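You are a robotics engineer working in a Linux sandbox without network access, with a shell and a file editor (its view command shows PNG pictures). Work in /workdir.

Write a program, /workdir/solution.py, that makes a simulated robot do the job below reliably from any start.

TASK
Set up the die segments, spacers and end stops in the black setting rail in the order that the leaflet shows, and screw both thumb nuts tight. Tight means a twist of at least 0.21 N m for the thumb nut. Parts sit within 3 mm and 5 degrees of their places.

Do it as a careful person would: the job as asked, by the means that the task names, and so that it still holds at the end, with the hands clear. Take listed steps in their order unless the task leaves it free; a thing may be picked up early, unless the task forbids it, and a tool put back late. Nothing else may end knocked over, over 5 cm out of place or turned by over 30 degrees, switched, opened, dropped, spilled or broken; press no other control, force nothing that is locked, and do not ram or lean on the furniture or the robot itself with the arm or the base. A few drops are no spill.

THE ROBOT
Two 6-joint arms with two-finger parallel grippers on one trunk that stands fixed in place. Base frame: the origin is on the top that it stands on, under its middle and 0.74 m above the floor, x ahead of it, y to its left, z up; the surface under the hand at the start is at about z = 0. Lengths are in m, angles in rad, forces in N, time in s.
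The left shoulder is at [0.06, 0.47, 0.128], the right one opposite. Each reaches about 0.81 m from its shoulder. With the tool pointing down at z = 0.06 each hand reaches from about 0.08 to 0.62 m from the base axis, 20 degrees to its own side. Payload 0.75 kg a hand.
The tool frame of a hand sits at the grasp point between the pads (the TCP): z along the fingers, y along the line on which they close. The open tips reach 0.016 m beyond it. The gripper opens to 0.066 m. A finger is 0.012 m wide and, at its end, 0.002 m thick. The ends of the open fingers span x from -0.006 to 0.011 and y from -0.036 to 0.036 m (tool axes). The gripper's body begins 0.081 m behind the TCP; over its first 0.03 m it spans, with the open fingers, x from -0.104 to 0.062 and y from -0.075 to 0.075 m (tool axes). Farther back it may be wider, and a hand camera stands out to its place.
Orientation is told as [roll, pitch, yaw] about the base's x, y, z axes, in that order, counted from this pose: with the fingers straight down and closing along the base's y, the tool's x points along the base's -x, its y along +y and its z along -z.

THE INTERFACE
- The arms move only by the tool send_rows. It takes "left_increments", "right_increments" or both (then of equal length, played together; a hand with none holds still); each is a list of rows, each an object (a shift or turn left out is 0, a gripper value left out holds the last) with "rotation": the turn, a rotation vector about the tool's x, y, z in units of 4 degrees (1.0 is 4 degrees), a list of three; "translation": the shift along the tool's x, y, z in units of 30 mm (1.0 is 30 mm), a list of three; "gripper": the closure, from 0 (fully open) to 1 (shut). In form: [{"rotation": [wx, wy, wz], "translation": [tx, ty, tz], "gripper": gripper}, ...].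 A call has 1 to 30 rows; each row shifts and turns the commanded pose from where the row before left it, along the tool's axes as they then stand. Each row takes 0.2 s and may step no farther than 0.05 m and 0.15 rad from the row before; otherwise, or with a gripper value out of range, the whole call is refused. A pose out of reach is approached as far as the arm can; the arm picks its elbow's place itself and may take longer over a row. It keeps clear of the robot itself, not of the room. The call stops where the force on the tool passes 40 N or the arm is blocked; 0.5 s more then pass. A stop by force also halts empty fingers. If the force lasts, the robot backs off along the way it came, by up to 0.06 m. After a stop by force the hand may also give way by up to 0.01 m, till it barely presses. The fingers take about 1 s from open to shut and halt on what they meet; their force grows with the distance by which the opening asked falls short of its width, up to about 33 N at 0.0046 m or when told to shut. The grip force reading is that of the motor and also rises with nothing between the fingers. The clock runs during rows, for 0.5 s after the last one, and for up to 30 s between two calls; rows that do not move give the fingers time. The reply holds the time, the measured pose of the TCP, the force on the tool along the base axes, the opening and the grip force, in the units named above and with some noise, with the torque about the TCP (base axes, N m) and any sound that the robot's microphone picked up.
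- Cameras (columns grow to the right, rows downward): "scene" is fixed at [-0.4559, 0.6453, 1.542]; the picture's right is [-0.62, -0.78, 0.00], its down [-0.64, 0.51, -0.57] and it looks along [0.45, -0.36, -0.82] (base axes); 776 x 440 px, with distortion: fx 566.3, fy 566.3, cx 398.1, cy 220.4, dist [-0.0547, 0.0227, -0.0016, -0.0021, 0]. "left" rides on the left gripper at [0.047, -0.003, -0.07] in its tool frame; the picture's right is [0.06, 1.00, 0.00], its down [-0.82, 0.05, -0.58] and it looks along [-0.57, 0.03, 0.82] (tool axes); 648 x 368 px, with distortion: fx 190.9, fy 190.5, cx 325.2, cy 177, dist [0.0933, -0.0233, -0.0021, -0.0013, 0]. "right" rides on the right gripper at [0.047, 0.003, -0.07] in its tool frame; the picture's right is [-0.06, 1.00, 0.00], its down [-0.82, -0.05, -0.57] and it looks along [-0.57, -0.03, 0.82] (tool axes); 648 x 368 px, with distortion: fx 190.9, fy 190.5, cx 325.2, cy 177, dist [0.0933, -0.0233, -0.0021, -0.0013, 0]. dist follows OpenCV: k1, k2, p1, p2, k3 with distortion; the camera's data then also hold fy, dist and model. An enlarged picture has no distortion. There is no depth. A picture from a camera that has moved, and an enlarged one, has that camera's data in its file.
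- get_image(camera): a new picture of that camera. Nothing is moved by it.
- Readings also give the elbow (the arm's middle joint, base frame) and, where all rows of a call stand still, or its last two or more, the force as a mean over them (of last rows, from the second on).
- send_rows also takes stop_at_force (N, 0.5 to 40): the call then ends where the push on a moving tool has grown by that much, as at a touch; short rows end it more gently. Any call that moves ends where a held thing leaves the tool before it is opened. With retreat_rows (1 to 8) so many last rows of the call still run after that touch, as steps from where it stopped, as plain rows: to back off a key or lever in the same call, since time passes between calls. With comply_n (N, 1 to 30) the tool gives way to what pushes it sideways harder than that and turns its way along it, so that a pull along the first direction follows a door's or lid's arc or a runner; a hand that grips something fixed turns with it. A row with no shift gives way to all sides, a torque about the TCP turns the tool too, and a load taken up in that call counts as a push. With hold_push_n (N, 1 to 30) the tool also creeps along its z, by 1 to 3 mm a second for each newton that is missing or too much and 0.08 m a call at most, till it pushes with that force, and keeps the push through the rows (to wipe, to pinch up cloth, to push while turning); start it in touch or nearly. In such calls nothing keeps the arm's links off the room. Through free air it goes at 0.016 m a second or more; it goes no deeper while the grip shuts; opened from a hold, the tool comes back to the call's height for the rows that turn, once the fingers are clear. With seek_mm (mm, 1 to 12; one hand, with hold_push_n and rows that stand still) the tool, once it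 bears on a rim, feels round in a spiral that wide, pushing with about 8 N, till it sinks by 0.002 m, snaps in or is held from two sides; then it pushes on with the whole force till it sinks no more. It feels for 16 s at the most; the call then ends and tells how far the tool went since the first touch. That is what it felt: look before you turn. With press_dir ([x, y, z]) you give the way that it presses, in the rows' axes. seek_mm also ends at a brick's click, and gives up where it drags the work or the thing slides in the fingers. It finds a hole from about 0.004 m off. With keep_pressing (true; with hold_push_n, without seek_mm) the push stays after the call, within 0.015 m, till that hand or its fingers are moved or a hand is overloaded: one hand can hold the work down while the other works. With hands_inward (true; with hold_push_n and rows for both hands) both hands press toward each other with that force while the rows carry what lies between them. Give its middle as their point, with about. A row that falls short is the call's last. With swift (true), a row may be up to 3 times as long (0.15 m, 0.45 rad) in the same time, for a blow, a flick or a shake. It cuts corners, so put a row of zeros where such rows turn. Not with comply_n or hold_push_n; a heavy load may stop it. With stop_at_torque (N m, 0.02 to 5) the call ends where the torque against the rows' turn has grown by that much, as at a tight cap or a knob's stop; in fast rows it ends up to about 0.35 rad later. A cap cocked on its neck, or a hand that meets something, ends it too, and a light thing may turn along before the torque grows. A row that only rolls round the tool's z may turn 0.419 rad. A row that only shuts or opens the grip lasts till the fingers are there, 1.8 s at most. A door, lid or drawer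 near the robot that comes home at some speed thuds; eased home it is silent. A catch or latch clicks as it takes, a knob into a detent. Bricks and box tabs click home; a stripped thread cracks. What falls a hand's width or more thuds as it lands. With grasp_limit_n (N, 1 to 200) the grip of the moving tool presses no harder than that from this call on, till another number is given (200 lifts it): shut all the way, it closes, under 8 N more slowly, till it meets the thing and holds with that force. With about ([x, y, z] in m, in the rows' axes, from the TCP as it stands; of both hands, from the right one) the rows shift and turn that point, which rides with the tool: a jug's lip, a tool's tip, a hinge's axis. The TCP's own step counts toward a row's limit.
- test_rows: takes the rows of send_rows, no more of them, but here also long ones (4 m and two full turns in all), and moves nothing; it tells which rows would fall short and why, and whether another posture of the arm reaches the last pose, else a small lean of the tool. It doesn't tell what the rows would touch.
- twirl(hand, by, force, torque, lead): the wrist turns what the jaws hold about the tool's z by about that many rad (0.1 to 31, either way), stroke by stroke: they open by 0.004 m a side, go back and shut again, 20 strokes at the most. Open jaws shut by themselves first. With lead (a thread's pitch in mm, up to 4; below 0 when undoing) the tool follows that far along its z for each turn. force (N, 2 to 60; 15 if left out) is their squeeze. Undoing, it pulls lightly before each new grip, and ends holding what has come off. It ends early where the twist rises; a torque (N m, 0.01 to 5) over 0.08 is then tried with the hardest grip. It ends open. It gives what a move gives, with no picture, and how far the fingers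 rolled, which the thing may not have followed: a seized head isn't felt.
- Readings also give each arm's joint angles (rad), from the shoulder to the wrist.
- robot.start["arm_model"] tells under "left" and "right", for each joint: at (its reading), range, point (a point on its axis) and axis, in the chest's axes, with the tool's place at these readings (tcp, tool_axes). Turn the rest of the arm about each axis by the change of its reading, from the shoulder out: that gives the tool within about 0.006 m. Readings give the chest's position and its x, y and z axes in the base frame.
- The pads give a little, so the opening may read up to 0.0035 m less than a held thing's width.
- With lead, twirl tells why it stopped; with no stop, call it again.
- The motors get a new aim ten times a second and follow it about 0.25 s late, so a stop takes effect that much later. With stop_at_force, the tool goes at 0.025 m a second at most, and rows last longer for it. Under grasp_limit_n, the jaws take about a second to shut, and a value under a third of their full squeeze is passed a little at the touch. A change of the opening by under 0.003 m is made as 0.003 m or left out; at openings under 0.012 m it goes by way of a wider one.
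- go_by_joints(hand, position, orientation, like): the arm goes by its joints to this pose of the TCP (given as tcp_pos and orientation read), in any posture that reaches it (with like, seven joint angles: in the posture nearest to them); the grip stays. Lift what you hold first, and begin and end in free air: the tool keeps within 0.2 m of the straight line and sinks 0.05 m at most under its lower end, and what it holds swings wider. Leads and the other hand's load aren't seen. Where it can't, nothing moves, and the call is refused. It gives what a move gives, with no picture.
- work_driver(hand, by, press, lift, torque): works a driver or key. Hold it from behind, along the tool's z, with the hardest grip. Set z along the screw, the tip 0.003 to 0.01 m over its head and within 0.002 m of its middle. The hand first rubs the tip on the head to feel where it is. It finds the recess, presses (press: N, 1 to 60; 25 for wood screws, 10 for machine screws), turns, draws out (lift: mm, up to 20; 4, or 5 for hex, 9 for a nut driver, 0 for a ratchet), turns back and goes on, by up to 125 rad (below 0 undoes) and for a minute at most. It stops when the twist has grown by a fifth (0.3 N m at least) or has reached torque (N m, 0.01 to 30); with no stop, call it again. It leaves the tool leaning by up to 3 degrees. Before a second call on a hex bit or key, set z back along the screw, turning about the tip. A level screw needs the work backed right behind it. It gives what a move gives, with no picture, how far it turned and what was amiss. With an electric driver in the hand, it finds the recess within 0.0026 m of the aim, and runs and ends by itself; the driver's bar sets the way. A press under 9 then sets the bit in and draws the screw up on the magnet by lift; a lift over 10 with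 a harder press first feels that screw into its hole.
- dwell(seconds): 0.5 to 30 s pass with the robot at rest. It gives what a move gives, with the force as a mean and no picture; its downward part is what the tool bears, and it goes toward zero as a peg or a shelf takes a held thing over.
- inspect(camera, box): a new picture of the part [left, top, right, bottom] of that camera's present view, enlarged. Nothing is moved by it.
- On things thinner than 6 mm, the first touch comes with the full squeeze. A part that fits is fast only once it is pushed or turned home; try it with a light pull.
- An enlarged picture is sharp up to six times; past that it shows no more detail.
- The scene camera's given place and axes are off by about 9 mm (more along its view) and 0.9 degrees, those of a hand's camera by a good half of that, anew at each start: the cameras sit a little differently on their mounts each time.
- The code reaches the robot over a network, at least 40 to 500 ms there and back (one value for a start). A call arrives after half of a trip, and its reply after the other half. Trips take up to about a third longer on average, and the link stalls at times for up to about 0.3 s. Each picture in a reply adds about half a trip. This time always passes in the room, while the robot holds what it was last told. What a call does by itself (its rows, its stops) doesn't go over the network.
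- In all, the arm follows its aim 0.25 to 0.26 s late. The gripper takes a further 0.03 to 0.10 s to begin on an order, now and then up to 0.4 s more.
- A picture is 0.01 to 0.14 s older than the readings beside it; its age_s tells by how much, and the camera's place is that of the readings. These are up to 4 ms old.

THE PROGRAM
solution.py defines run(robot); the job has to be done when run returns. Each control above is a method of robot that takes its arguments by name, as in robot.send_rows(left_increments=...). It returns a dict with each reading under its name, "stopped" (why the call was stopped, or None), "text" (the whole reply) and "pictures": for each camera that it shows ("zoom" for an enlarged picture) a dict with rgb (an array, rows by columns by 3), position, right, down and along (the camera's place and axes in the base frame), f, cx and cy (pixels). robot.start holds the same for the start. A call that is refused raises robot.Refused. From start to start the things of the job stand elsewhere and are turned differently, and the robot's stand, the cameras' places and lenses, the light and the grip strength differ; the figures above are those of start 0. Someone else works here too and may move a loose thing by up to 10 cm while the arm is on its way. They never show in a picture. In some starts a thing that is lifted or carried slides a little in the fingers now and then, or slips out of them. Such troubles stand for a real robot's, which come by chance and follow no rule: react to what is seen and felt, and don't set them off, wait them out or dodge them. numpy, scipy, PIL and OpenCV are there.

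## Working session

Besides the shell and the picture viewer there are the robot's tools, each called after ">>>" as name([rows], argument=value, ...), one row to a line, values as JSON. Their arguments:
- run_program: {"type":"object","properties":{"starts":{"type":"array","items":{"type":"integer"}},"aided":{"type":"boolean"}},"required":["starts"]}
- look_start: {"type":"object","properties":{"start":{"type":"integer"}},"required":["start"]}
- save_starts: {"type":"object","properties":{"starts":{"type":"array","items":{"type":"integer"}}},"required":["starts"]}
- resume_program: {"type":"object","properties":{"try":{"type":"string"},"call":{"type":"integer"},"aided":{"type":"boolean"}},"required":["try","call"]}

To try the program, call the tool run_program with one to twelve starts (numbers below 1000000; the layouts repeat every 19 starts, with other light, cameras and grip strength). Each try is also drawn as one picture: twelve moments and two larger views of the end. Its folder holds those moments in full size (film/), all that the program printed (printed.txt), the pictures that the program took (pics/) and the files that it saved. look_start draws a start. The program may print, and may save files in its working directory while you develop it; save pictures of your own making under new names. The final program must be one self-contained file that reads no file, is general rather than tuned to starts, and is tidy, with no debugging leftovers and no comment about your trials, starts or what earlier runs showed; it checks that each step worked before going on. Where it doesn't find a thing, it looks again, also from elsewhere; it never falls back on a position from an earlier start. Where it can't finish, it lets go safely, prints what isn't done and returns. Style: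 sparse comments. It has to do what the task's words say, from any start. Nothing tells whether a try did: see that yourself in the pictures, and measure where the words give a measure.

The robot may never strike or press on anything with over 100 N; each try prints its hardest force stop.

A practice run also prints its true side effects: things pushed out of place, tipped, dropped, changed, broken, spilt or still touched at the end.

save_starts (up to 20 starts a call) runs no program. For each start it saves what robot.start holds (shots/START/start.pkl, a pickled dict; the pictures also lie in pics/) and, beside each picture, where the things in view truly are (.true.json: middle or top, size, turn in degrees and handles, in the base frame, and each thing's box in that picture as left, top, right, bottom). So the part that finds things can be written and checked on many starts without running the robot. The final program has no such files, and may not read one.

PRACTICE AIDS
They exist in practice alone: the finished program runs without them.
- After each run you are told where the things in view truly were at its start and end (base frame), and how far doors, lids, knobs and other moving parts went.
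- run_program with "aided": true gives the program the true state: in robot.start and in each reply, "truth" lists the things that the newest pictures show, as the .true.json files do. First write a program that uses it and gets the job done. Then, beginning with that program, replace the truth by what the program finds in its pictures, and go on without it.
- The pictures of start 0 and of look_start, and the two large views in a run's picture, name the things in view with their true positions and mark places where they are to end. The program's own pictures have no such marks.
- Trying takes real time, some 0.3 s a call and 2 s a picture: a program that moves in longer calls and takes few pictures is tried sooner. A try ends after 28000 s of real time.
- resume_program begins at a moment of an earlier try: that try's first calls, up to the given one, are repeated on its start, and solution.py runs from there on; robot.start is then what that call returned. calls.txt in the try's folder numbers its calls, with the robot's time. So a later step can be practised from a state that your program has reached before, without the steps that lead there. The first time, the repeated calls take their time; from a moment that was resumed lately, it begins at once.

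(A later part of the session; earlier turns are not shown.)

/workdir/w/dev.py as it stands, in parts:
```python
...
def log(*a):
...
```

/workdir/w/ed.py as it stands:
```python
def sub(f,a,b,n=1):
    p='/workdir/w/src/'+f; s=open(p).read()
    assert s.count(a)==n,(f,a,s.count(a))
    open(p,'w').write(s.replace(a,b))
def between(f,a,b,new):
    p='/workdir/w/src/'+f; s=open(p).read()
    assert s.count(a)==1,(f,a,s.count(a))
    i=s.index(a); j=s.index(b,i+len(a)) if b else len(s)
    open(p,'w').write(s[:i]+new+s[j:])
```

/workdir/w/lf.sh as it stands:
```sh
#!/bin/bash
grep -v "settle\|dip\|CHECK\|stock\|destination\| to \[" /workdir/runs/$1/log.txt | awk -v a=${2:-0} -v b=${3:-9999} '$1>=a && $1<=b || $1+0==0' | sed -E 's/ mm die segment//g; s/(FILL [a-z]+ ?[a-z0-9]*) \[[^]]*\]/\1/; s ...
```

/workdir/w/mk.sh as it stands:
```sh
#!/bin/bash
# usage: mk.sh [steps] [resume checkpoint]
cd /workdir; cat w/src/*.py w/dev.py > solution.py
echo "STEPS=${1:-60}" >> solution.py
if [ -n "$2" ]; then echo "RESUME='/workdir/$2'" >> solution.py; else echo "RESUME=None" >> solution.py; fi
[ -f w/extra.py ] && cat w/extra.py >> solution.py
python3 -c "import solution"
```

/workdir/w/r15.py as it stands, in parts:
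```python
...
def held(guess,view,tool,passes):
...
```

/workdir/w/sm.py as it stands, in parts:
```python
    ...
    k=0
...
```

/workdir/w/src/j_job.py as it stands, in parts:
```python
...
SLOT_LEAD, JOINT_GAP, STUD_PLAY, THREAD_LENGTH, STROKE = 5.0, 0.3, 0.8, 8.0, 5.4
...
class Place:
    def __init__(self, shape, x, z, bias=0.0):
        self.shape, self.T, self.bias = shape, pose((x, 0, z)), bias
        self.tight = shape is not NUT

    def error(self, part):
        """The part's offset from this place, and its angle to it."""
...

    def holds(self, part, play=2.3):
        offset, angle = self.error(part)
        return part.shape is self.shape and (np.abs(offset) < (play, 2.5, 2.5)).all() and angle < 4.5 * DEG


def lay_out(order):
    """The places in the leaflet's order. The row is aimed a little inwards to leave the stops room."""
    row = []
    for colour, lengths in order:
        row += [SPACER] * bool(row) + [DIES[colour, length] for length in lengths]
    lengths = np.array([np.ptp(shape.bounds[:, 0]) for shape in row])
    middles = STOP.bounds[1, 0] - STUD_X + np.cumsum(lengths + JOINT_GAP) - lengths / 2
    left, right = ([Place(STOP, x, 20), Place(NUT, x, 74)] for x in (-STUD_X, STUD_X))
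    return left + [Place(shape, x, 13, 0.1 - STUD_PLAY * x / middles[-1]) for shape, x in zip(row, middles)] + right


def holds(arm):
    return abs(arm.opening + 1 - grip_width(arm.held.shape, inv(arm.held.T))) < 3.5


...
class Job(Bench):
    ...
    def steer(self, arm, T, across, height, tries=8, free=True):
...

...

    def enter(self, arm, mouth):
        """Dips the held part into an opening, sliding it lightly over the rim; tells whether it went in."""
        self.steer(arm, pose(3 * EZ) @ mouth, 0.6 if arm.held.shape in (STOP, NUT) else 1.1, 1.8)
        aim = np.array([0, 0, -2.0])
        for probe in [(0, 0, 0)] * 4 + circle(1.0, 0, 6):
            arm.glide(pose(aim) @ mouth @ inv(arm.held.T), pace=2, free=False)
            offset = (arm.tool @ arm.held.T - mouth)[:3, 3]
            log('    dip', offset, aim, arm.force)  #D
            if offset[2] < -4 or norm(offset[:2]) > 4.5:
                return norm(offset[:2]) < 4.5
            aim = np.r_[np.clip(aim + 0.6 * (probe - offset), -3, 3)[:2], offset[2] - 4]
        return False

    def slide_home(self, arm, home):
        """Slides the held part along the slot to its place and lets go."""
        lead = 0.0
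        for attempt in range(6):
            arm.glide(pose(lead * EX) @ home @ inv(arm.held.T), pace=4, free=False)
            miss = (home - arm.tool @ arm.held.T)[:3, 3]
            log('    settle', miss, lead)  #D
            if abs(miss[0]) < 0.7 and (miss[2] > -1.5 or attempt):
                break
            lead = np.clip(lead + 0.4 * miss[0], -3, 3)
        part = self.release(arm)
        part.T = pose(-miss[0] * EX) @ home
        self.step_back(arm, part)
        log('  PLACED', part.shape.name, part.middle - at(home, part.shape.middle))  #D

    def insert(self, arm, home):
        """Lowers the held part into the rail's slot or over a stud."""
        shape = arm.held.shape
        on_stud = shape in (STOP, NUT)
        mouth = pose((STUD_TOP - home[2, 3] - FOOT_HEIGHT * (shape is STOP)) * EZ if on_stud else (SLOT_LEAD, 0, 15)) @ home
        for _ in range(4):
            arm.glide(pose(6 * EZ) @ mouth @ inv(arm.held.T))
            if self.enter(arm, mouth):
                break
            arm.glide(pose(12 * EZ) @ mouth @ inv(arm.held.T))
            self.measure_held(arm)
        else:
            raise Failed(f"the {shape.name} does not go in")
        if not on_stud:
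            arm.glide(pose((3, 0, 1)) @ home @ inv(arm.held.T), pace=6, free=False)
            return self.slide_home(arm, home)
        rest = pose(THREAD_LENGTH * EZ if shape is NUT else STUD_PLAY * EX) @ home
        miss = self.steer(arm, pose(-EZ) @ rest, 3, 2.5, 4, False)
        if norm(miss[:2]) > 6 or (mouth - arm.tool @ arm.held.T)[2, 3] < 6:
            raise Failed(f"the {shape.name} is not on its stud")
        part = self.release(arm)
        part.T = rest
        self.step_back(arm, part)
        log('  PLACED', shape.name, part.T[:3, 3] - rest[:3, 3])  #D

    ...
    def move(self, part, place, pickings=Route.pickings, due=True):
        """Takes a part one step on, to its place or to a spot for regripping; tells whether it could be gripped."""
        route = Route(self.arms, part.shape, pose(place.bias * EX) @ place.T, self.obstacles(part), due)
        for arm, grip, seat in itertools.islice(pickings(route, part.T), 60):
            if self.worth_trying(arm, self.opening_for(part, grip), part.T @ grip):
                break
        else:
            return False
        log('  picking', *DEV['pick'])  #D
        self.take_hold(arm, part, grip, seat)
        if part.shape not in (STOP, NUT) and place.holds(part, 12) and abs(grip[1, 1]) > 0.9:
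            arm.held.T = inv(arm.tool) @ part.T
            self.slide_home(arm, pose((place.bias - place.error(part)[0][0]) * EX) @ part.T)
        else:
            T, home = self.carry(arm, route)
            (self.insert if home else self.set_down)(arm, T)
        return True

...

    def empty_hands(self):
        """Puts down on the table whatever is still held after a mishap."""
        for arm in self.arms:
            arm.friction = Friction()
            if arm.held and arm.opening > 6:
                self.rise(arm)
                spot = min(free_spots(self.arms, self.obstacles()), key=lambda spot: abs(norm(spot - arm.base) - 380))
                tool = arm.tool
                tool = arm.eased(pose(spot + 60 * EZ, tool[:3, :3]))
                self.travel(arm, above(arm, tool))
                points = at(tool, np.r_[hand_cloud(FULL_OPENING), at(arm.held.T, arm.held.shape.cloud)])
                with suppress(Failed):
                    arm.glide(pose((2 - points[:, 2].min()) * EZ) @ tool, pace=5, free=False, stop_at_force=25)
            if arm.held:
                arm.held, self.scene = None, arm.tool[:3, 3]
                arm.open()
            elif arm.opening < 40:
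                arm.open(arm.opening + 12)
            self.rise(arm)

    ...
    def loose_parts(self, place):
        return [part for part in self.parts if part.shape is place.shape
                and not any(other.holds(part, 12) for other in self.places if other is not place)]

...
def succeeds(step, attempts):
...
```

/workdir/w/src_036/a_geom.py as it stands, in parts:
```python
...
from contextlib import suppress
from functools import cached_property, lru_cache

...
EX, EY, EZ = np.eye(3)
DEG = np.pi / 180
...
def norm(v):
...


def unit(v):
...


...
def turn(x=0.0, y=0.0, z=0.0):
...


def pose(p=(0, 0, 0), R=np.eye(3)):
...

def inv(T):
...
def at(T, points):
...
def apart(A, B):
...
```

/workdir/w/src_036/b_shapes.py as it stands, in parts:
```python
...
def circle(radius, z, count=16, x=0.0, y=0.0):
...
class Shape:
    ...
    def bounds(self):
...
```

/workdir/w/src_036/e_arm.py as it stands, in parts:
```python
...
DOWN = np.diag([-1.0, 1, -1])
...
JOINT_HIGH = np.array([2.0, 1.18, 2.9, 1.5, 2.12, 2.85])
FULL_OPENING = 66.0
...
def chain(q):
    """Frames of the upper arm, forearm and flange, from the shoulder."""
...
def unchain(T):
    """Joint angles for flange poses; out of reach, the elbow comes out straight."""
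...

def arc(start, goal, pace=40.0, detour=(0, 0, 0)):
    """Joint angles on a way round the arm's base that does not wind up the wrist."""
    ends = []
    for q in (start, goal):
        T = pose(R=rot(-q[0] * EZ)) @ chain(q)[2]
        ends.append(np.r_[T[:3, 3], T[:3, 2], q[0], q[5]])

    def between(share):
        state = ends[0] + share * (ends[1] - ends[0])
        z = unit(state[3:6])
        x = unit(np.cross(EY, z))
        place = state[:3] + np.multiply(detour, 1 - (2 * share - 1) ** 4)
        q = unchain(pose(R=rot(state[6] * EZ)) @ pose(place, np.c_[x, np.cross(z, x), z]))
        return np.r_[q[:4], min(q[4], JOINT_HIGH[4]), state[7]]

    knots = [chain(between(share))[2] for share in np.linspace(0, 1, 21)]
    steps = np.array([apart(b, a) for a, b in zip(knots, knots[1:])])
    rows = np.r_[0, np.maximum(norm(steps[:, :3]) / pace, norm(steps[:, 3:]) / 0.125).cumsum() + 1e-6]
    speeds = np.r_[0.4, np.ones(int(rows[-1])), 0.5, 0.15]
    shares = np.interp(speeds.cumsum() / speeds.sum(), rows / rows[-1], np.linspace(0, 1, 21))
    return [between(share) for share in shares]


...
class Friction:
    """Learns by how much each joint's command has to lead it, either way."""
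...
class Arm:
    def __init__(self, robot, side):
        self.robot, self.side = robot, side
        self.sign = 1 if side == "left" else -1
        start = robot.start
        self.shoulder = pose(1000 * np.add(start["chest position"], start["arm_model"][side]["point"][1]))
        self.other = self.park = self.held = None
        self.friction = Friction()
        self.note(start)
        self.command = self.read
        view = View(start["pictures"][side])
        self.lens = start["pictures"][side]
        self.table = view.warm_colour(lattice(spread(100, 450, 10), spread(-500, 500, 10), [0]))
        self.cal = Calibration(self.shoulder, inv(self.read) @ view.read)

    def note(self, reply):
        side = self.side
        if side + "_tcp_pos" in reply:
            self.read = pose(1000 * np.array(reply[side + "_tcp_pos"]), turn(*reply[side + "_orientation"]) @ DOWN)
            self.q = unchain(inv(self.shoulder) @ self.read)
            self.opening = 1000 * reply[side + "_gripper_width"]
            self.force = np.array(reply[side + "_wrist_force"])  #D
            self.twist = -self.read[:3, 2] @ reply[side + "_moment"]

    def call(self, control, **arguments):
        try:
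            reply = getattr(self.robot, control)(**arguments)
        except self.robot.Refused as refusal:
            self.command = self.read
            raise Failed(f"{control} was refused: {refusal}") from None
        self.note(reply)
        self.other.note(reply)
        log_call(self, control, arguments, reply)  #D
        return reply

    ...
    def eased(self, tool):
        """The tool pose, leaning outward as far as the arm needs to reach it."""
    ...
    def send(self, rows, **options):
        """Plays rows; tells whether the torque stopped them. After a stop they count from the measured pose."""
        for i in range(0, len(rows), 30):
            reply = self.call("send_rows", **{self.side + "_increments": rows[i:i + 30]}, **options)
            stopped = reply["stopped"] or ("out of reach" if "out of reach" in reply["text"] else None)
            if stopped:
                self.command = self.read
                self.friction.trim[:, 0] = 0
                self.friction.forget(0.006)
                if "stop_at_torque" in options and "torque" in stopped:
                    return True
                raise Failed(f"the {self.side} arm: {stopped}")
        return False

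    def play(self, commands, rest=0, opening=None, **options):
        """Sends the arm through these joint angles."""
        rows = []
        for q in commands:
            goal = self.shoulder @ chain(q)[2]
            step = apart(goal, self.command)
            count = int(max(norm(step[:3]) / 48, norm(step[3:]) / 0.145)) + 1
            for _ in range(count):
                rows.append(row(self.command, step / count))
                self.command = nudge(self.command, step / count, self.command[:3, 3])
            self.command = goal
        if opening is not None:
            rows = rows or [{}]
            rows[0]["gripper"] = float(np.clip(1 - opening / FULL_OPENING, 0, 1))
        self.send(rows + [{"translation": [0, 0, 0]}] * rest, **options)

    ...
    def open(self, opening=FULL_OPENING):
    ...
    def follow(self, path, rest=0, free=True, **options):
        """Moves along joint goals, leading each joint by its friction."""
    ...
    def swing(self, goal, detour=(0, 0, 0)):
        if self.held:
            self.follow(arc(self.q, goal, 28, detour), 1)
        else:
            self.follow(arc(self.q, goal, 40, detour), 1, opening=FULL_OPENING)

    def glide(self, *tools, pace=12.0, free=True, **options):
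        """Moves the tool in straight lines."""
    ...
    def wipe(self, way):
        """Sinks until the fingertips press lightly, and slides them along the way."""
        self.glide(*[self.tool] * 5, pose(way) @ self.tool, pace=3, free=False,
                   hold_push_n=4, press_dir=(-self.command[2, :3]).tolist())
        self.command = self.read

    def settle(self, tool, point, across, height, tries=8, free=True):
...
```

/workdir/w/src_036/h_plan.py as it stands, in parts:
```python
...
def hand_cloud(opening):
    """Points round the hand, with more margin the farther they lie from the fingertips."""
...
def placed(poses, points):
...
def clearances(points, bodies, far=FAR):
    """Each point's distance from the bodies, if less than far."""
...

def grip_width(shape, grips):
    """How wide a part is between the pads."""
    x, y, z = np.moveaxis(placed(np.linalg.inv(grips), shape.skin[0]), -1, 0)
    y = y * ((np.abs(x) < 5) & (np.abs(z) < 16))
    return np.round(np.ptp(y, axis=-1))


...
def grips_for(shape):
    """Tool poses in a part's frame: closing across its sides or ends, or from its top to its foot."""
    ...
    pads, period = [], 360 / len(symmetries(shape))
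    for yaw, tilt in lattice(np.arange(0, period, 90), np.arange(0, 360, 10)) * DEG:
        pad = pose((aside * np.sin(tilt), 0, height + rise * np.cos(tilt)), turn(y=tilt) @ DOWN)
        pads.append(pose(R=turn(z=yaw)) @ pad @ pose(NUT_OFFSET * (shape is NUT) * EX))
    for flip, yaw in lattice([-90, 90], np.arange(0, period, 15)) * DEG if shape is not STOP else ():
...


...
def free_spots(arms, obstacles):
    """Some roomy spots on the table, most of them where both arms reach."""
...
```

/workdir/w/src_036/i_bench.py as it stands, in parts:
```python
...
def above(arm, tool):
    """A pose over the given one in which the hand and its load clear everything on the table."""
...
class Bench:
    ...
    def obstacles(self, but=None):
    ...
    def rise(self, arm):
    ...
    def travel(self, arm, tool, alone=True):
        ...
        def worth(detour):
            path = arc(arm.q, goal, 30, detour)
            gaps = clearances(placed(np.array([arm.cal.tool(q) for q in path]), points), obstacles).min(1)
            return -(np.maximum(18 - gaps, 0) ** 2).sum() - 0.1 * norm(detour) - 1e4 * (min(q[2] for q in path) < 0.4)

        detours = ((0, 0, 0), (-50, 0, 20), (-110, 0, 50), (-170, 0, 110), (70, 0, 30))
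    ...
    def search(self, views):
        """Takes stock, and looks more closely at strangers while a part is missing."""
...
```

```bash
cd /workdir && python3 - <<'E'
exec(open('/workdir/w/ed.py').read())
sub('e_arm.py','''def arc(start, goal, pace=40.0, detour=(0, 0, 0)):''','''def bent(q, least):
    """The joint angles with the wrist drawn in until the elbow is bent that far: stretched out, it would lock."""
    return q + max(least - q[2], 0) * np.array([0, -0.5, 1, 0, -0.5, 0])


def arc(start, goal, pace=40.0, detour=(0, 0, 0)):''')
sub('e_arm.py','''        return np.r_[q[:4], min(q[4], JOINT_HIGH[4]), state[7]]
''','''        q = bent(q, min(start[2], goal[2], 0.8))
        return np.r_[q[:4], min(q[4], JOINT_HIGH[4]), state[7]]
''')
sub('e_arm.py','''        self.note(start)
        self.command = self.read
''','''        self.note(start)
        self.command, self.adrift = self.read, False
''')
sub('e_arm.py','''            self.opening = 1000 * reply[side + "_gripper_width"]
''','''            self.posture, self.opening = reply[side + "_joint angles"], 1000 * reply[side + "_gripper_width"]
''')
sub('e_arm.py','''        except self.robot.Refused as refusal:
            self.command = self.read
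''','''        except self.robot.Refused as refusal:
            self.command, self.adrift = self.read, True
''')
sub('e_arm.py','''            if stopped:
                self.command = self.read
''','''            if stopped:
                self.command, self.adrift = self.read, True
''')
sub('e_arm.py','''    def play(self, commands, rest=0, opening=None, **options):
        """Sends the arm through these joint angles."""
        rows = []
        for q in commands:
            goal = self.shoulder @ chain(q)[2]
            step = apart(goal, self.command)
            count = int(max(norm(step[:3]) / 48, norm(step[3:]) / 0.145)) + 1
''','''    def anchor(self):
        """States the commanded pose outright, since a stop leaves it known only roughly."""
        command = self.command
        with suppress(Failed):
            reply = self.call("go_by_joints", hand=self.side, position=(command[:3, 3] / 1000).tolist(), like=self.posture,
                              orientation=Rotation.from_matrix(command[:3, :3] @ DOWN).as_euler("xyz").tolist())
            self.adrift = bool(reply["stopped"])
            command = self.read if self.adrift else command
        self.command = command
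        log('  ANCHOR', self.side, self.adrift, apart(self.command, self.read) / [1, 1, 1, DEG, DEG, DEG])  #D

    def play(self, commands, rest=0, opening=None, **options):
        """Sends the arm through these joint angles; slowly after a stop and where it is nearly stretched."""
        rows = []
        for q in commands:
            goal = self.shoulder @ chain(bent(q, 0.47))[2]
            step, elbow = apart(goal, self.command), unchain(inv(self.shoulder) @ self.command)[2]
            flex = abs(q[2] - elbow) / max(min(q[2], elbow) - 0.2, 0.2)
            count = int(max(norm(step[:3]) / (12 if self.adrift else 48), norm(step[3:]) / 0.145, flex / 0.22)) + 1
''')
sub('e_arm.py','''        else:
            self.follow(arc(self.q, goal, 40, detour), 1, opening=FULL_OPENING)
''','''        else:
            if self.adrift:
                self.anchor()
            self.follow(arc(self.q, goal, 40, detour), 1, opening=FULL_OPENING)
''')
sub('e_arm.py','''                   hold_push_n=4, press_dir=(-self.command[2, :3]).tolist())
        self.command = self.read
''','''                   hold_push_n=4, press_dir=(-self.command[2, :3]).tolist())
        self.command, self.adrift = self.read, True
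''')
sub('i_bench.py','''            path = arc(arm.q, goal, 30, detour)
            gaps = clearances(placed(np.array([arm.cal.tool(q) for q in path]), points), obstacles).min(1)
            return -(np.maximum(18 - gaps, 0) ** 2).sum() - 0.1 * norm(detour) - 1e4 * (min(q[2] for q in path) < 0.4)
''','''            tools = np.array([arm.cal.tool(q) for q in arc(arm.q, goal, 30, detour)])
            gaps = clearances(placed(tools, points), obstacles).min(1)
            return -(np.maximum(18 - gaps, 0) ** 2).sum() - 0.1 * norm(detour)
''')
sub('h_plan.py','''def grip_width(shape, grips):
    """How wide a part is between the pads."""
''','''def grip_width(shape, grips, span=5):
    """How wide a part is between the pads, within the span of their middle line."""
''')
sub('h_plan.py','(np.abs(x) < 5)','(np.abs(x) < span)')
sub('h_plan.py','''        pad = pose((aside * np.sin(tilt), 0, height + rise * np.cos(tilt)), turn(y=tilt) @ DOWN)
''','''        over_shoulders = 38 if shape.band and not yaw and np.cos(tilt) > -0.1 else 0
        pad = pose((aside * np.sin(tilt), 0, max(height + rise * np.cos(tilt), over_shoulders)), turn(y=tilt) @ DOWN)
''')
sub('j_job.py','''    return abs(arm.opening + 1 - grip_width(arm.held.shape, inv(arm.held.T))) < 3.5
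''','''    least, most = (grip_width(arm.held.shape, inv(arm.held.T), span) for span in (5, 14))
    return least - 4.5 < arm.opening < most + 2.5
''')
between('j_job.py','''    def empty_hands(self):''','''            if arm.held:
                arm.held, self.scene''','''    def put_aside(self, arm):
        self.rise(arm)
        spot = min(free_spots(self.arms, self.obstacles()), key=lambda spot: abs(norm(spot - arm.base) - 380))
        tool = arm.eased(pose(spot + 60 * EZ, arm.tool[:3, :3]))
        self.travel(arm, above(arm, tool))
        points = at(tool, np.r_[hand_cloud(FULL_OPENING), at(arm.held.T, arm.held.shape.cloud)])
        with suppress(Failed):
            arm.glide(pose((2 - points[:, 2].min()) * EZ) @ tool, pace=5, free=False, stop_at_force=25)

    def empty_hands(self):
        """Puts down on the table whatever is still held after a mishap, or lets go of it if it is stuck."""
        for arm in self.arms:
            arm.friction = Friction()
            if arm.held and arm.opening > 6:
                succeeds(partial(self.put_aside, arm), 3)
''')
sub('a_geom.py','from functools import cached_property, lru_cache','from functools import cached_property, lru_cache, partial')
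sub('j_job.py','''    def __init__(self, shape, x, z, bias=0.0):
        self.shape, self.T, self.bias = shape, pose((x, 0, z)), bias
''','''    """Where a part belongs, by how much to its right it is aimed, and how much room it has on that side."""

    def __init__(self, shape, x, z, bias=0.0, room=np.inf):
        self.shape, self.T, self.bias, self.room = shape, pose((x, 0, z)), bias, room
''')
sub('j_job.py','''    def holds(self, part, play=2.3):
        offset, angle = self.error(part)
        return part.shape is self.shape and (np.abs(offset) < (play, 2.5, 2.5)).all() and angle < 4.5 * DEG
''','''    def nearly_holds(self, part):
        offset, angle = self.error(part)
        return part.shape is self.shape and (np.abs(offset) < (12, 2.5, 2.5)).all() and angle < 4.5 * DEG

    def holds(self, part):
        return self.nearly_holds(part) and -2.3 < self.error(part)[0][0] < min(self.room, 2.3)
''')
sub('j_job.py','place.holds(part, 12)','place.nearly_holds(part)')
sub('j_job.py','other.holds(part, 12)','other.nearly_holds(part)')
between('j_job.py','def lay_out(order):','def holds(arm):','''def lay_out(order):
    """The places in the rail, in the order in which the leaflet fills them."""
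    row = []
    for colour, lengths in order:
        row += [SPACER] * bool(row) + [DIES[colour, length] for length in lengths]
    lengths = np.array([np.ptp(shape.bounds[:, 0]) for shape in row])
    middles = STOP.bounds[1, 0] - STUD_X + np.cumsum(lengths + JOINT_GAP) - lengths / 2
    rooms = STUD_PLAY + JOINT_GAP * np.arange(len(row))[::-1]
    left, right = ([Place(STOP, x, 20), Place(NUT, x, 74)] for x in (-STUD_X, STUD_X))
    return left + [Place(shape, x, 13, 0.5 * room - 0.8, room) for shape, x, room in zip(row, middles, rooms)] + right


''')
sub('j_job.py','else STUD_PLAY * EX) @ home','else 1.5 * STUD_PLAY * EX) @ home')
E
w/mk.sh 60; awk '$1>=88 && $1<=135' runs/037_start48/log.txt | cut -c1-170; awk '$1>=160 && $1<=225' runs/037_start48/log.txt | grep -v settle | cut -c1-150
```

```text
  90   181     held thumb nut n 190 sup 0.97 moved [-0. 0. 0.] [-0.1 0.1 -0.] at [-158.1 1.3 115.5]
  90   181     settle [-0.6 -0.6 -1.5] [-0.6 0.3 0.2] [2.8 6.1 -2.7 -5.5 7.2 1.1] [-1. 1.4 1.9]
  91   182     settle [-0.4 -0.7 -4.3] [0.1 0.2 0.3] [-2.6 4.2 9.5 3.6 -11.2 -9.1] [0.1 -0.7 2.]
  92   183     settle [0.7 -1.3 -0.3] [-0.1 -0.4 0.1] [-0.6 -3.4 5.7 -6. -6.7 -0.8] [1.2 -0.7 2.]
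  93   184     settle [-0.4 -0.3 -0.2] [0. 0. 0.1] [-0.2 -1.5 2.9 0.5 -1.6 -1.9] [6. -7.3 0.1]
  94   186     dip [-0.1 0.4 0.2] [0. 0. -2.] [-1.2 0.3 8.5]
  95   187     dip [0. 0.3 0.1] [0.1 -0.2 -3.8] [-1.1 0.8 12.]
  96   189     dip [-0. 0.4 0.1] [0.1 -0.4 -3.9] [1.1 -0.4 14.]
  97   190     dip [0.1 0.4 0.1] [0.1 -0.6 -3.9] [0. -0.8 13.8]
  98   192     dip [0.1 0.3 0.1] [-0. -0.8 -3.9] [1.2 -1.2 15.8]
  99   194     dip [0.2 0.4 0.1] [0.4 -0.7 -3.9] [0.7 0.9 15.1]
 100   195     dip [0.3 0.5 0.] [0.3 -0.4 -3.9] [0. 0.9 15.]
 101   197     dip [0.4 0.6 0.] [-0.5 -0.4 -4.] [-0.6 -0.7 14.4]
 102   199     dip [0.4 0.6 0.1] [-1.2 -1. -4.] [2.5 -4.8 13.9]
 103   200     dip [0.4 0.6 0.2] [-1.4 -2. -3.9] [5.5 -4.6 10.4]
 105   201     held thumb nut n 174 sup 0.98 moved [-0.2 -0. -0.2] [0.2 1.1 0.] at [-159.1 0.5 114.4]
 106   203     settle [0.7 -1.3 -5.1] [-0.2 -0.1 -0.1] [-1.8 5.6 10.7 -3.9 -15.4 1.1] [6.2 -7.5 -1.]
 107   204     settle [0.2 0.1 -0.2] [0.2 0.2 -0.] [-3.1 0.5 -0.1 5.3 -1. -4.6] [0.2 -0.3 3.2]
 108   206     dip [0.1 0.4 0.3] [0. 0. -2.] [-0.1 2.3 11.9]
 109   207     dip [0.2 0.5 0.3] [-0. -0.2 -3.7] [1. 0.4 16.5]
 110   209     dip [0.4 0.6 0.2] [-0.1 -0.5 -3.7] [2. 0.3 15.9]
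 111   210     dip [0.5 0.6 0.3] [-0.4 -0.8 -3.8] [3. -1.7 14.8]
 112   212     dip [0.7 0.7 0.1] [-0.7 -1.2 -3.7] [1.6 -0.4 13.8]
 113   214     dip [0.6 0.5 0.3] [-0.6 -1.3 -3.9] [2.7 -1.5 14.3]
 114   215     dip [0.6 0.5 0.3] [-0.9 -1. -3.7] [-0.7 1.6 10.]
 115   217     dip [0.6 0.5 0.3] [-1.7 -1. -3.7] [1. -1.7 14.6]
 116   218     dip [0.5 0.5 0.5] [-2.6 -1.7 -3.7] [5.9 -6.9 9.1]
 117   220     dip [0.3 0.4 0.6] [-2.9 -2.6 -3.5] [7.3 -8. 9.]
 119   221     held thumb nut n 175 sup 0.97 moved [0. 0. -0.] [-0. 0.3 0.] at [-158.6 0.6 114.4]
 120   222     settle [-0.1 1.3 -2.5] [-0.2 0. -0.] [4.1 6.6 0.3 -2.3 -4.8 5.5] [-0.1 -0.9 1.8]
 121   224     settle [0.2 0.7 0.2] [0.1 -0.2 -0.2] [1.5 -0.3 -0.3 -1. -2.2 5.9] [-2.9 1.8 0.5]
 122   224     settle [0.2 -0.2 0.6] [0.1 -0. -0.1] [-1.1 -1.7 -0. 0.8 0.3 0.5] [0.2 -1.5 -1.1]
 123   226     dip [0.6 0.7 0.4] [0. 0. -2.] [-0.1 0.8 10.6]
 124   228     dip [0.6 0.7 0.5] [-0.4 -0.4 -3.6] [2.9 -1.3 12.4]
 125   229     dip [0.7 0.8 0.6] [-0.7 -0.9 -3.5] [3.9 -2.6 10.3]
 126   231     dip [0.7 0.8 0.6] [-1.1 -1.4 -3.4] [6.1 -5.3 10.3]
 127   232     dip [0.7 0.7 0.5] [-1.6 -1.8 -3.4] [3.7 -3.3 14.6]
 128   234     dip [0.7 0.7 0.5] [-1.5 -2. -3.5] [4.1 -3.7 14.6]
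 129   236     dip [0.8 0.6 0.4] [-1.9 -1.8 -3.5] [4.3 -5. 12.1]
 130   237     dip [0.6 0.5 0.5] [-2.9 -1.8 -3.6] [6.2 -8.4 12.1]
 131   239     dip [0.3 0.4 0.5] [-3. -2.4 -3.5] [3.1 -3.3 8.2]
 132   240     dip [0.2 0.3 0.5] [-3. -3. -3.5] [2.6 -2.5 6.1]
 134   241     held thumb nut n 176 sup 0.98 moved [0. 0. -0.1] [-0. 0.1 0.] at [-159.6 0.4 113.8]
 135   243     settle [0.3 0.6 -4.5] [0.1 0.3 -0.] [-2. 8.9 4.3 4.9 -10.8 -3.] [0.3 0.7 2.4]
 162   290     identify thumb nut [-154.2 -131.7 8.8] up [0. 0. 1.] sup 0.90 paint 1.85 merit 15423 rival 0.37 upright
 162   290   stock 18 missing [] strangers [(array([-156.7, 175.3, 47.5]), 60.242632830377296), (array([-65.3, 129.7, 45.6]), 63.38224402225226), (arr
 162   290 CHECKPOINT real 432 cpu 61
 162   290 FILL thumb nut [-159.8 0. 74.] from [-154.2 -131.7 8.8] up [0. 0. 1.]
 162   290   picking left cost 1.41 grip z [0. 0. -1.] y [-0.5 0.9 0.]
 167   300     refit thumb nut n 219 sup 0.91 moved [-0. -0.1 0.4] [0.1 -0. 0.2] at [-154.3 -131.8 9.3]
 171   306   gripped 28.90 30.00
 173   309     held thumb nut n 210 sup 0.97 moved [0.9 0. -0.7] [0.1 0.2 0.1] at [-154.9 -130.6 120.9]
 173   309   to [-159.8 0. 74.] [0. 0. 1.] True
 176   313     held thumb nut n 211 sup 0.98 moved [-0. 0. -0.] [-0. -0.1 0.] at [-159.2 0.5 114.5]
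 183   321     dip [1.1 -0.4 -0.1] [0. 0. -2.] [-1.5 0.8 12.1]
 184   322     dip [1.3 -0.4 0.] [-0.7 0.2 -4.1] [3.3 -5.8 10.4]
 185   324     dip [1.2 -0.4 -0.2] [-1.4 0.5 -4.] [-1.6 -1.1 11.4]
 186   326     dip [1.2 -0.4 -0.2] [-2.1 0.7 -4.2] [-0.5 -4.1 13.6]
 187   327     dip [1.2 -0.3 -0.2] [-2.8 1. -4.2] [-1. -4.5 13.6]
 188   329     dip [0.7 -0. 0.2] [-3. 1.4 -4.2] [-3.2 -1.1 9.3]
 189   330     dip [0.6 -0. 0.2] [-3. 2.1 -3.8] [-3.2 -1.5 9.8]
 190   332     dip [0.4 0.2 0.2] [-3. 2.4 -3.8] [-6.1 1.1 6.8]
 191   334     dip [-1.4 -0.2 -2.] [-3. 2. -3.8] [-0.9 -3.2 3.1]
 192   335     dip [-1.3 0. -5.6] [-2.2 1.5 -6.] [-0.5 -1.3 2.6]
 196   339     refit thumb nut n 215 sup 0.97 moved [-0.4 0.3 0.2] [0.3 0.2 -0.4] at [-160.2 0.3 91.2]
 196   339   PLACED thumb nut [-0.4 0.4 0.2]
 196   339 CHECKPOINT real 467 cpu 62
 196   339 FILL thumb nut [-159.8 0. 74.] from [-160.2 0.3 91.2] up [0. -0. 1.]
 202   352     nut thumb nut n 207 sup 0.88 moved [0.4 0.4 -0.1] [-0.1 0.1 -0.] at [-159.4 0.4 91.]
 204   358   stroke 8.01 False 2.68 -0.01 27.40
 208   363     nut thumb nut n 203 sup 0.91 moved [0.2 0.4 -1.1] [0. 0.1 0.] at [-159.6 0.4 89.9]
 210   370   stroke 6.90 False 2.68 0.04 27.40
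 215   377     nut thumb nut n 204 sup 0.92 moved [0.2 0.4 -0.9] [0.1 0.2 -0.] at [-159.6 0.4 89.]
 217   383   stroke 5.99 False 2.69 0.00 27.70
 221   388     nut thumb nut n 203 sup 0.92 moved [0.2 0.4 -1.5] [-0. -0. -0.] at [-159.6 0.4 87.4]
 223   395   stroke 4.44 False 2.68 -0.01 28.10
```

```bash
cd /workdir && cat > w/r17.py <<'E'
import glob,re,sys,numpy as np,collections
np.set_printoptions(suppress=True,linewidth=170,precision=2)
S=collections.defaultdict(list)
for f in sorted(sum((glob.glob(f'/workdir/runs/{p}*/log.txt') for p in sys.argv[1:]),[])):
    kind=None;dips=[]
    for l in open(f):
        if 'FILL' in l:
            m=re.search(r'FILL (.*?) \[(\S+)',l); kind=(m[1] if 'nut' in m[1] or 'stop' in m[1] else 'row', ('L' if float(m[2])<0 else 'R')); dips=[]
        elif ' dip ' in l: dips.append(np.array(re.search(r'\[(.*?)\]',l)[1].split(),float))
        elif 'PLACED' in l and dips: S[kind].append((len(dips),*dips[0],*dips[-1])); dips=[]
        elif 'does not go in' in l: print(f.split('/')[-2],kind,'fail',np.mean(dips,0),np.std(dips,0))
for k,v in sorted(S.items()):
    v=np.array(v); print(k,len(v),'dips',np.bincount(np.minimum(v[:,0].astype(int),11))[1:],'first',v[:,1:3].mean(0),v[:,1:3].std(0),'last',v[:,4:6].mean(0),v[:,4:6].std(0))
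    if k[0]!='row': print(v[v[:,0]>3][:,[0,1,2,4,5]].tolist())
E
python3 w/r17.py 01[89] 02 03
```

```text
037_start130 ('thumb nut', 'L') fail [0.55 0.47 0.05] [0.51 0.36 0.47]
037_start130 ('thumb nut', 'L') fail [0.53 0.27 0.26] [0.45 0.21 0.39]
037_start48 ('thumb nut', 'L') fail [0.41 0.47 0.32] [0.44 0.33 0.28]
('end stop', 'L') 38 dips [ 0 22  7  0  1  2  1  1  1  0  3] first [0.1  0.22] [0.53 0.6 ] last [-0.01 -0.09] [0.54 0.63]
[[6.0, 1.0, 1.0, -0.1, -0.6], [7.0, 1.0, 0.5, -0.6, -0.2], [12.0, 0.7, 0.1, 0.4, -0.5], [12.0, 0.5, 1.4, -1.4, -1.1], [5.0, 0.3, 1.4, 0.2, -0.0], [12.0, -0.0, 0.7, 0.3, -0.7], [8.0, 0.5, 0.8, 0.1, -1.0], [6.0, 0.4, 0.0, 0.7, -1.4], [9.0, 1.1, 1.3, -1.3, -0.1]]
('end stop', 'R') 31 dips [ 0 24  3  2  1  0  0  0  0  1] first [0.37 0.33] [0.71 0.78] last [-0.07 -0.04] [0.59 0.56]
[[5.0, 1.9, 2.5, -0.5, -0.2], [4.0, -0.1, -0.0, 0.2, -0.0], [4.0, 1.2, 1.6, -0.2, -0.8], [10.0, 1.9, 2.0, -0.7, -1.0]]
('row', 'L') 185 dips [  9 108  41  17   4   1   2   0   2   0   1] first [-0.14  0.38] [0.79 1.05] last [ 0.11 -0.28] [1.01 0.78]
('row', 'R') 206 dips [  5 136  46  11   4   0   0   0   0   1   3] first [0.03 0.21] [0.83 0.85] last [-0.17  0.03] [0.85 0.63]
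('thumb nut', 'L') 40 dips [ 1 17  6  2  1  2  1  0  2  1  7] first [0.15 0.02] [0.51 0.58] last [-0.11 -0.28] [0.61 0.62]
[[7.0, 0.4, 1.4, -0.0, -1.2], [17.0, 0.6, 0.1, -1.1, -1.0], [12.0, 0.3, 0.3, -0.2, -0.9], [4.0, 0.2, 0.5, -0.6, -0.3], [6.0, 0.8, 0.9, -0.7, 0.4], [22.0, 0.7, -0.1, -0.6, -1.2], [5.0, 0.6, 1.0, 1.0, -0.2], [4.0, 0.8, 0.3, 0.3, -0.4], [6.0, 0.1, 0.3, 0.5, -0.5], [9.0, 0.6, 0.3, -0.8, -1.0], [9.0, 0.9, -1.4, -0.6, 1.0], [16.0, 0.5, 0.8, 0.3, -0.5], [12.0, 0.4, -0.4, -0.6, 0.6], [16.0, -0.6, -0.5, -0.3, -1.8], [10.0, 1.1, -0.4, -1.3, 0.0], [27.0, -0.2, 0.1, -1.4, -0.3]]
('thumb nut', 'R') 31 dips [ 0 18  6  2  1  1  0  1  0  0  2] first [-0.16  0.19] [0.73 0.62] last [0.23 0.06] [0.49 0.49]
[[6.0, -1.3, 0.7, 1.2, -0.9], [4.0, -1.6, 0.8, 0.5, -0.4], [5.0, -1.0, 0.7, 1.1, 0.1], [19.0, -2.1, -0.7, 0.3, -1.7], [19.0, -0.1, 0.3, 1.4, -0.2], [4.0, -0.1, 2.2, 0.5, -0.3], [8.0, -1.8, -0.1, 0.2, 0.0]]
```

```bash
cd /workdir && python3 - <<'E'
exec(open('/workdir/w/ed.py').read())
between('j_job.py','''    def enter(self, arm, mouth):''','''    def slide_home(self, arm, home):''','''    def enter(self, arm, mouth):
        """Dips the held part lightly into an opening; tells whether it went in."""
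        self.steer(arm, pose(3 * EZ) @ mouth, 0.6 if arm.held.shape in (STOP, NUT) else 1.1, 1.8)
        aim = np.array([0, 0, -2.0])
        for attempt in range(7):
            arm.glide(pose(aim) @ mouth @ inv(arm.held.T), pace=2, free=False)
            offset = (arm.tool @ arm.held.T - mouth)[:3, 3]
            log('    dip', offset, aim, arm.force)  #D
            if offset[2] < -4 or norm(offset[:2]) > 4.5:
                return norm(offset[:2]) < 4.5
            if attempt > 1 and offset[2] > -1.2 and norm(offset[:2]) < 1:
                break
            aim = np.r_[np.clip(aim - 0.6 * offset, -3, 3)[:2], offset[2] - 4]
        return False

''')
sub('j_job.py','''        for _ in range(4):
            arm.glide(pose(6 * EZ) @ mouth @ inv(arm.held.T))
            if self.enter(arm, mouth):
                break
''','''        inward = unit((arm.base - home[:3, 3]) * (1, 1, 0))
        ring = sorted(circle(1.3, 0, 7) + circle(2.2, 0, 9), key=lambda probe: norm(probe - 0.6 * inward))
        for probe in [0.5 * inward] + ring[:11] if on_stud else np.outer([0, 0, -1, 1, 0], EY):
            arm.glide(pose(probe + 6 * EZ) @ mouth @ inv(arm.held.T))
            if self.enter(arm, pose(probe) @ mouth):
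                break
''')
E
ls runs/037_start38/c*.pk | tr '\n' ' '; cat > w/extra.py <<'E'
Arm.adrift=True
E
w/mk.sh 60 runs/037_start38/c0376.pk; rm w/extra.py
```

```text
runs/037_start38/c0063.pk runs/037_start38/c0090.pk runs/037_start38/c0115.pk runs/037_start38/c0197.pk runs/037_start38/c0228.pk runs/037_start38/c0258.pk runs/037_start38/c0284.pk runs/037_start38/c0314.pk runs/037_start38/c0339.pk runs/037_start38/c0366.pk runs/037_start38/c0376.pk runs/037_start38/c0386.pk runs/037_start38/c0395.pk runs/037_start38/c0405.pk runs/037_start38/c0415.pk runs/037_start38/c0425.pk runs/037_start38/c0435.pk runs/037_start38/c0446.pk runs/037_start38/c0455.pk runs/037_start38/c0466.pk runs/037_start38/c0484.pk runs/037_start38/c0485.pk runs/037_start38/c0486.pk runs/037_start38/c0487.pk runs/037_start38/c0488.pk runs/037_start38/c0489.pk runs/037_start38/c0490.pk runs/037_start38/c0491.pk runs/037_start38/c0492.pk runs/037_start38/c0493.pk runs/037_start38/c0494.pk runs/037_start38/c0495.pk runs/037_start38/c0496.pk runs/037_start38/c0497.pk 
```

>>> resume_program(try="037_start38", call=376, aided=true)

```text
start 38: the program ran to its end; ended at 620 s after 0 calls; force stops 0; side effects: none; picture: runs/041_start38/film.png
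truly, at the start (base frame, m): end stop middle [0.318, 0.412, 0.047], turned -90.0 degrees; long yellow die segment middle [0.273, -0.101, 0.031], turned 38.0 degrees; short yellow die segment middle [0.317, 0.349, 0.044], turned -90.0 degrees; middle yellow die segment middle [0.265, 0.246, 0.031], turned 120.0 degrees; spacer block middle [0.264, 0.383, 0.022], turned -1.0 degrees; middle blue die segment middle [0.352, -0.242, 0.027], turned 26.0 degrees; long blue die segment middle [0.285, 0.074, 0.031], turned -58.0 degrees; short blue die segment middle [0.403, 0.371, 0.044], turned -90.0 degrees; spacer block middle [0.462, -0.305, 0.022], turned 9.0 degrees; short green die segment middle [0.317, -0.408, 0.044], turned -90.0 degrees; middle green die segment middle [0.205, -0.038, 0.031], turned 46.0 degrees; long green die segment middle [0.446, -0.114, 0.013], turned -112.0 degrees; end stop middle [0.318, -0.472, 0.047], turned -90.0 degrees; thumb nut middle [0.133, 0.124, 0.009], turned -127.0 degrees; thumb nut middle [0.514, -0.209, 0.009], turned -59.0 degrees; longest blue die segment middle [0.403, -0.337, 0.044], turned -90.0 degrees
truly, at the end (base frame, m): end stop middle [0.36, 0.13, 0.047], turned -90.0 degrees; long yellow die segment middle [0.36, 0.092, 0.044], turned -90.0 degrees; short yellow die segment middle [0.36, 0.065, 0.044], turned -90.0 degrees; middle yellow die segment middle [0.36, 0.043, 0.044], turned 90.0 degrees; spacer block middle [0.36, 0.02, 0.035], turned 90.0 degrees; middle blue die segment middle [0.36, -0.003, 0.044], turned -90.0 degrees; long blue die segment middle [0.208, 0.053, 0.02], turned 78.0 degrees; short blue die segment middle [0.403, 0.371, 0.044], turned -90.0 degrees; spacer block middle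 [0.462, -0.305, 0.022], turned 9.0 degrees; short green die segment middle [0.317, -0.408, 0.044], turned -90.0 degrees; middle green die segment middle [0.205, -0.038, 0.031], turned 46.0 degrees; long green die segment middle [0.446, -0.114, 0.013], turned -112.0 degrees; end stop middle [0.318, -0.472, 0.047], turned -90.0 degrees; thumb nut middle [0.36, 0.13, 0.083], turned 157.0 degrees; thumb nut middle [0.514, -0.209, 0.009], turned -59.0 degrees; longest yellow die segment middle [0.402, 0.302, 0.044], turned -90.0 degrees
```

```bash
cd /workdir && python3 w/sm.py 041; grep ANCHOR runs/041_start38/log.txt; w/lf.sh 041_start38 376 460 130
```

```text
== 041_start38 placed 0 setdowns 0 dips 0  376     0  real 307 cpu 0
   AttributeError: 'Place' object has no attribute 'room'
 376 0 Traceback (most recent call last):
 File "solution.py", line 2124, in run
 succeeds(job.work,1); succeeds(job.wind_up,3)
 ~~~~~~~~^^^^^^^^^^^^
 File "solution.py", line 2033, in succeeds
 step()
 ~~~~^^
 File "solution.py", line 2001, in work
 if len(self.unfinished()) < fewest:
 ~~~~~~~~~~~~~~~^^
 File "solution.py", line 1990, in unfinished
 return [place for place in self.places if not (place.tight and any(map(place.holds, self.parts)))]
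 ~~~^^^^^^^^^^^^^^^^^^^^^^^^^^^^^^
 File "solution.py", line 1631, in holds
 return self.nearly_holds(part) and -2.3 < self.error(part)[0][0] < min(self.room, 2.3)
 ^^^^^^^^^
AttributeError: 'Place' object has no attribute 'room'
```

```bash
cd /workdir && cat > w/extra.py <<'E'
Arm.adrift=True
Place.room=3
E
w/mk.sh 60 runs/037_start38/c0376.pk; rm w/extra.py
```

```text
(no output)
```

>>> resume_program(try="037_start38", call=376, aided=true)

```text
start 38: the program ran to its end; ended at 1297 s after 405 calls; force stops 0; side effects: none; picture: runs/042_start38/film.png
truly, at the start (base frame, m): end stop middle [0.318, 0.412, 0.047], turned -90.0 degrees; long yellow die segment middle [0.273, -0.101, 0.031], turned 38.0 degrees; short yellow die segment middle [0.317, 0.349, 0.044], turned -90.0 degrees; middle yellow die segment middle [0.265, 0.246, 0.031], turned 120.0 degrees; spacer block middle [0.264, 0.383, 0.022], turned -1.0 degrees; middle blue die segment middle [0.352, -0.242, 0.027], turned 26.0 degrees; long blue die segment middle [0.285, 0.074, 0.031], turned -58.0 degrees; short blue die segment middle [0.403, 0.371, 0.044], turned -90.0 degrees; spacer block middle [0.462, -0.305, 0.022], turned 9.0 degrees; short green die segment middle [0.317, -0.408, 0.044], turned -90.0 degrees; middle green die segment middle [0.205, -0.038, 0.031], turned 46.0 degrees; long green die segment middle [0.446, -0.114, 0.013], turned -112.0 degrees; end stop middle [0.318, -0.472, 0.047], turned -90.0 degrees; thumb nut middle [0.133, 0.124, 0.009], turned -127.0 degrees; thumb nut middle [0.514, -0.209, 0.009], turned -59.0 degrees; longest blue die segment middle [0.403, -0.337, 0.044], turned -90.0 degrees
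truly, at the end (base frame, m): end stop middle [0.36, 0.13, 0.047], turned -90.0 degrees; long yellow die segment middle [0.36, 0.092, 0.044], turned -90.0 degrees; short yellow die segment middle [0.36, 0.065, 0.044], turned -89.0 degrees; middle yellow die segment middle [0.36, 0.045, 0.044], turned 91.0 degrees; spacer block middle [0.36, 0.022, 0.035], turned 91.0 degrees; middle blue die segment middle [0.36, 0.0, 0.044], turned -89.0 degrees; long blue die segment middle [0.36, -0.033, 0.044], turned -89.0 degrees; short blue die segment middle [0.36, -0.061, 0.044], turned -90.0 degrees; spacer block middle [0.36, -0.08, 0.035], turned 90.0 degrees; short green die segment middle [0.36, -0.098, 0.044], turned -90.0 degrees; middle green die segment middle [0.36, -0.118, 0.044], turned 90.0 degrees; long green die segment middle [0.36, -0.15, 0.044], turned -90.0 degrees; end stop middle [0.36, -0.19, 0.047], turned -90.0 degrees; thumb nut middle [0.36, 0.13, 0.083], turned 157.0 degrees; thumb nut middle [0.36, -0.19, 0.083], turned -113.0 degrees; longest green die segment middle [0.403, -0.46, 0.044], turned -90.0 degrees
```

```bash
cd /workdir && python3 w/sm.py 042; grep ANCHOR runs/042_start38/log.txt; w/lf.sh 042_start38 376 460 130
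```

```text
== 042_start38 placed 8 setdowns 3 dips 23  765  1267  real 442 cpu 35
    780 1292 AUDIT [-0.4 0.1 -0.4 -0.6 -0.9 -0.9 -1.5 -1.7 -2.2 -0.5 -0.9 -1.1 -1.3 0.6 0.]
    781 1297 END []
 380   640   ANCHOR left False [4.1 1.1 3.9 0.7 -0.7 -0.2]
 444   788   ANCHOR right False [1.2 2.4 4. 0.4 -0.3 0.2]
 766  1269   ANCHOR right False [2.4 0.7 11.3 1. -1.2 -0.1]
 380 640 ANCHOR left False [4.1 1.1 3.9 0.7 -0.7 -0.2]
 423 731 identify blue 40 m [-83.2 -152.3 20.3] up [1. -0.2 0.] sup 0.60 paint 0.35 merit 9712 rival 0.73 upright
 423 731 FILL blue 40 from [-83.2 -152.3 20.3] up [1. -0.2 0.]
 423 731 picking right cost 7.84 grip z [1. -0. -0.] y [-0. -1. 0.]
 428 756 refit blue 40 m n 307 sup 0.79 moved [-0.1 -0.1 -0.4] [0. 0.3 0.3] at [-83.3 -152.5 19.9]
 430 760 gripped 19.70 20.00
 432 763 held blue 40 m n 294 sup 0.84 moved [-0.2 0. -1.6] [0.3 0.1 0.4] at [-83.8 -152.2 132.5]
 436 776 held blue 40 m n 293 sup 0.80 moved [0.1 0.1 -0.1] [-0. 0.5 -0.2] at [247.4 -153.5 38.3]
 439 780 set down [-1.4 0.2 -0.1 0.2 0.3 0.1]
 442 784 refit blue 40 m n 307 sup 0.78 moved [0.3 -0.1 -0.] [-0. -0.1 0.1] at [251. -153.7 20.]
 442 784 FILL blue 40 from [251. -153.7 20.] up [-0.8 -0.6 -0.]
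 442 784 picking right cost 4.61 grip z [0.6 0. -0.8] y [0. 1. 0.]
 444 788 ANCHOR right False [1.2 2.4 4. 0.4 -0.3 0.2]
 449 798 refit blue 40 m n 319 sup 0.76 moved [0.5 0.1 0.] [-0.5 -0.2 -0.4] at [251.4 -153.7 20.]
 452 802 gripped 19.70 20.00
 454 804 held blue 40 m n 325 sup 0.87 moved [-0.3 0. -0.3] [0.2 0. 0.1] at [252.2 -155.8 126.8]
 457 810 held blue 40 m n 332 sup 0.90 moved [-0.1 -0. -0.] [0.2 -0.1 -0.1] at [10.5 0.8 114.9]
```

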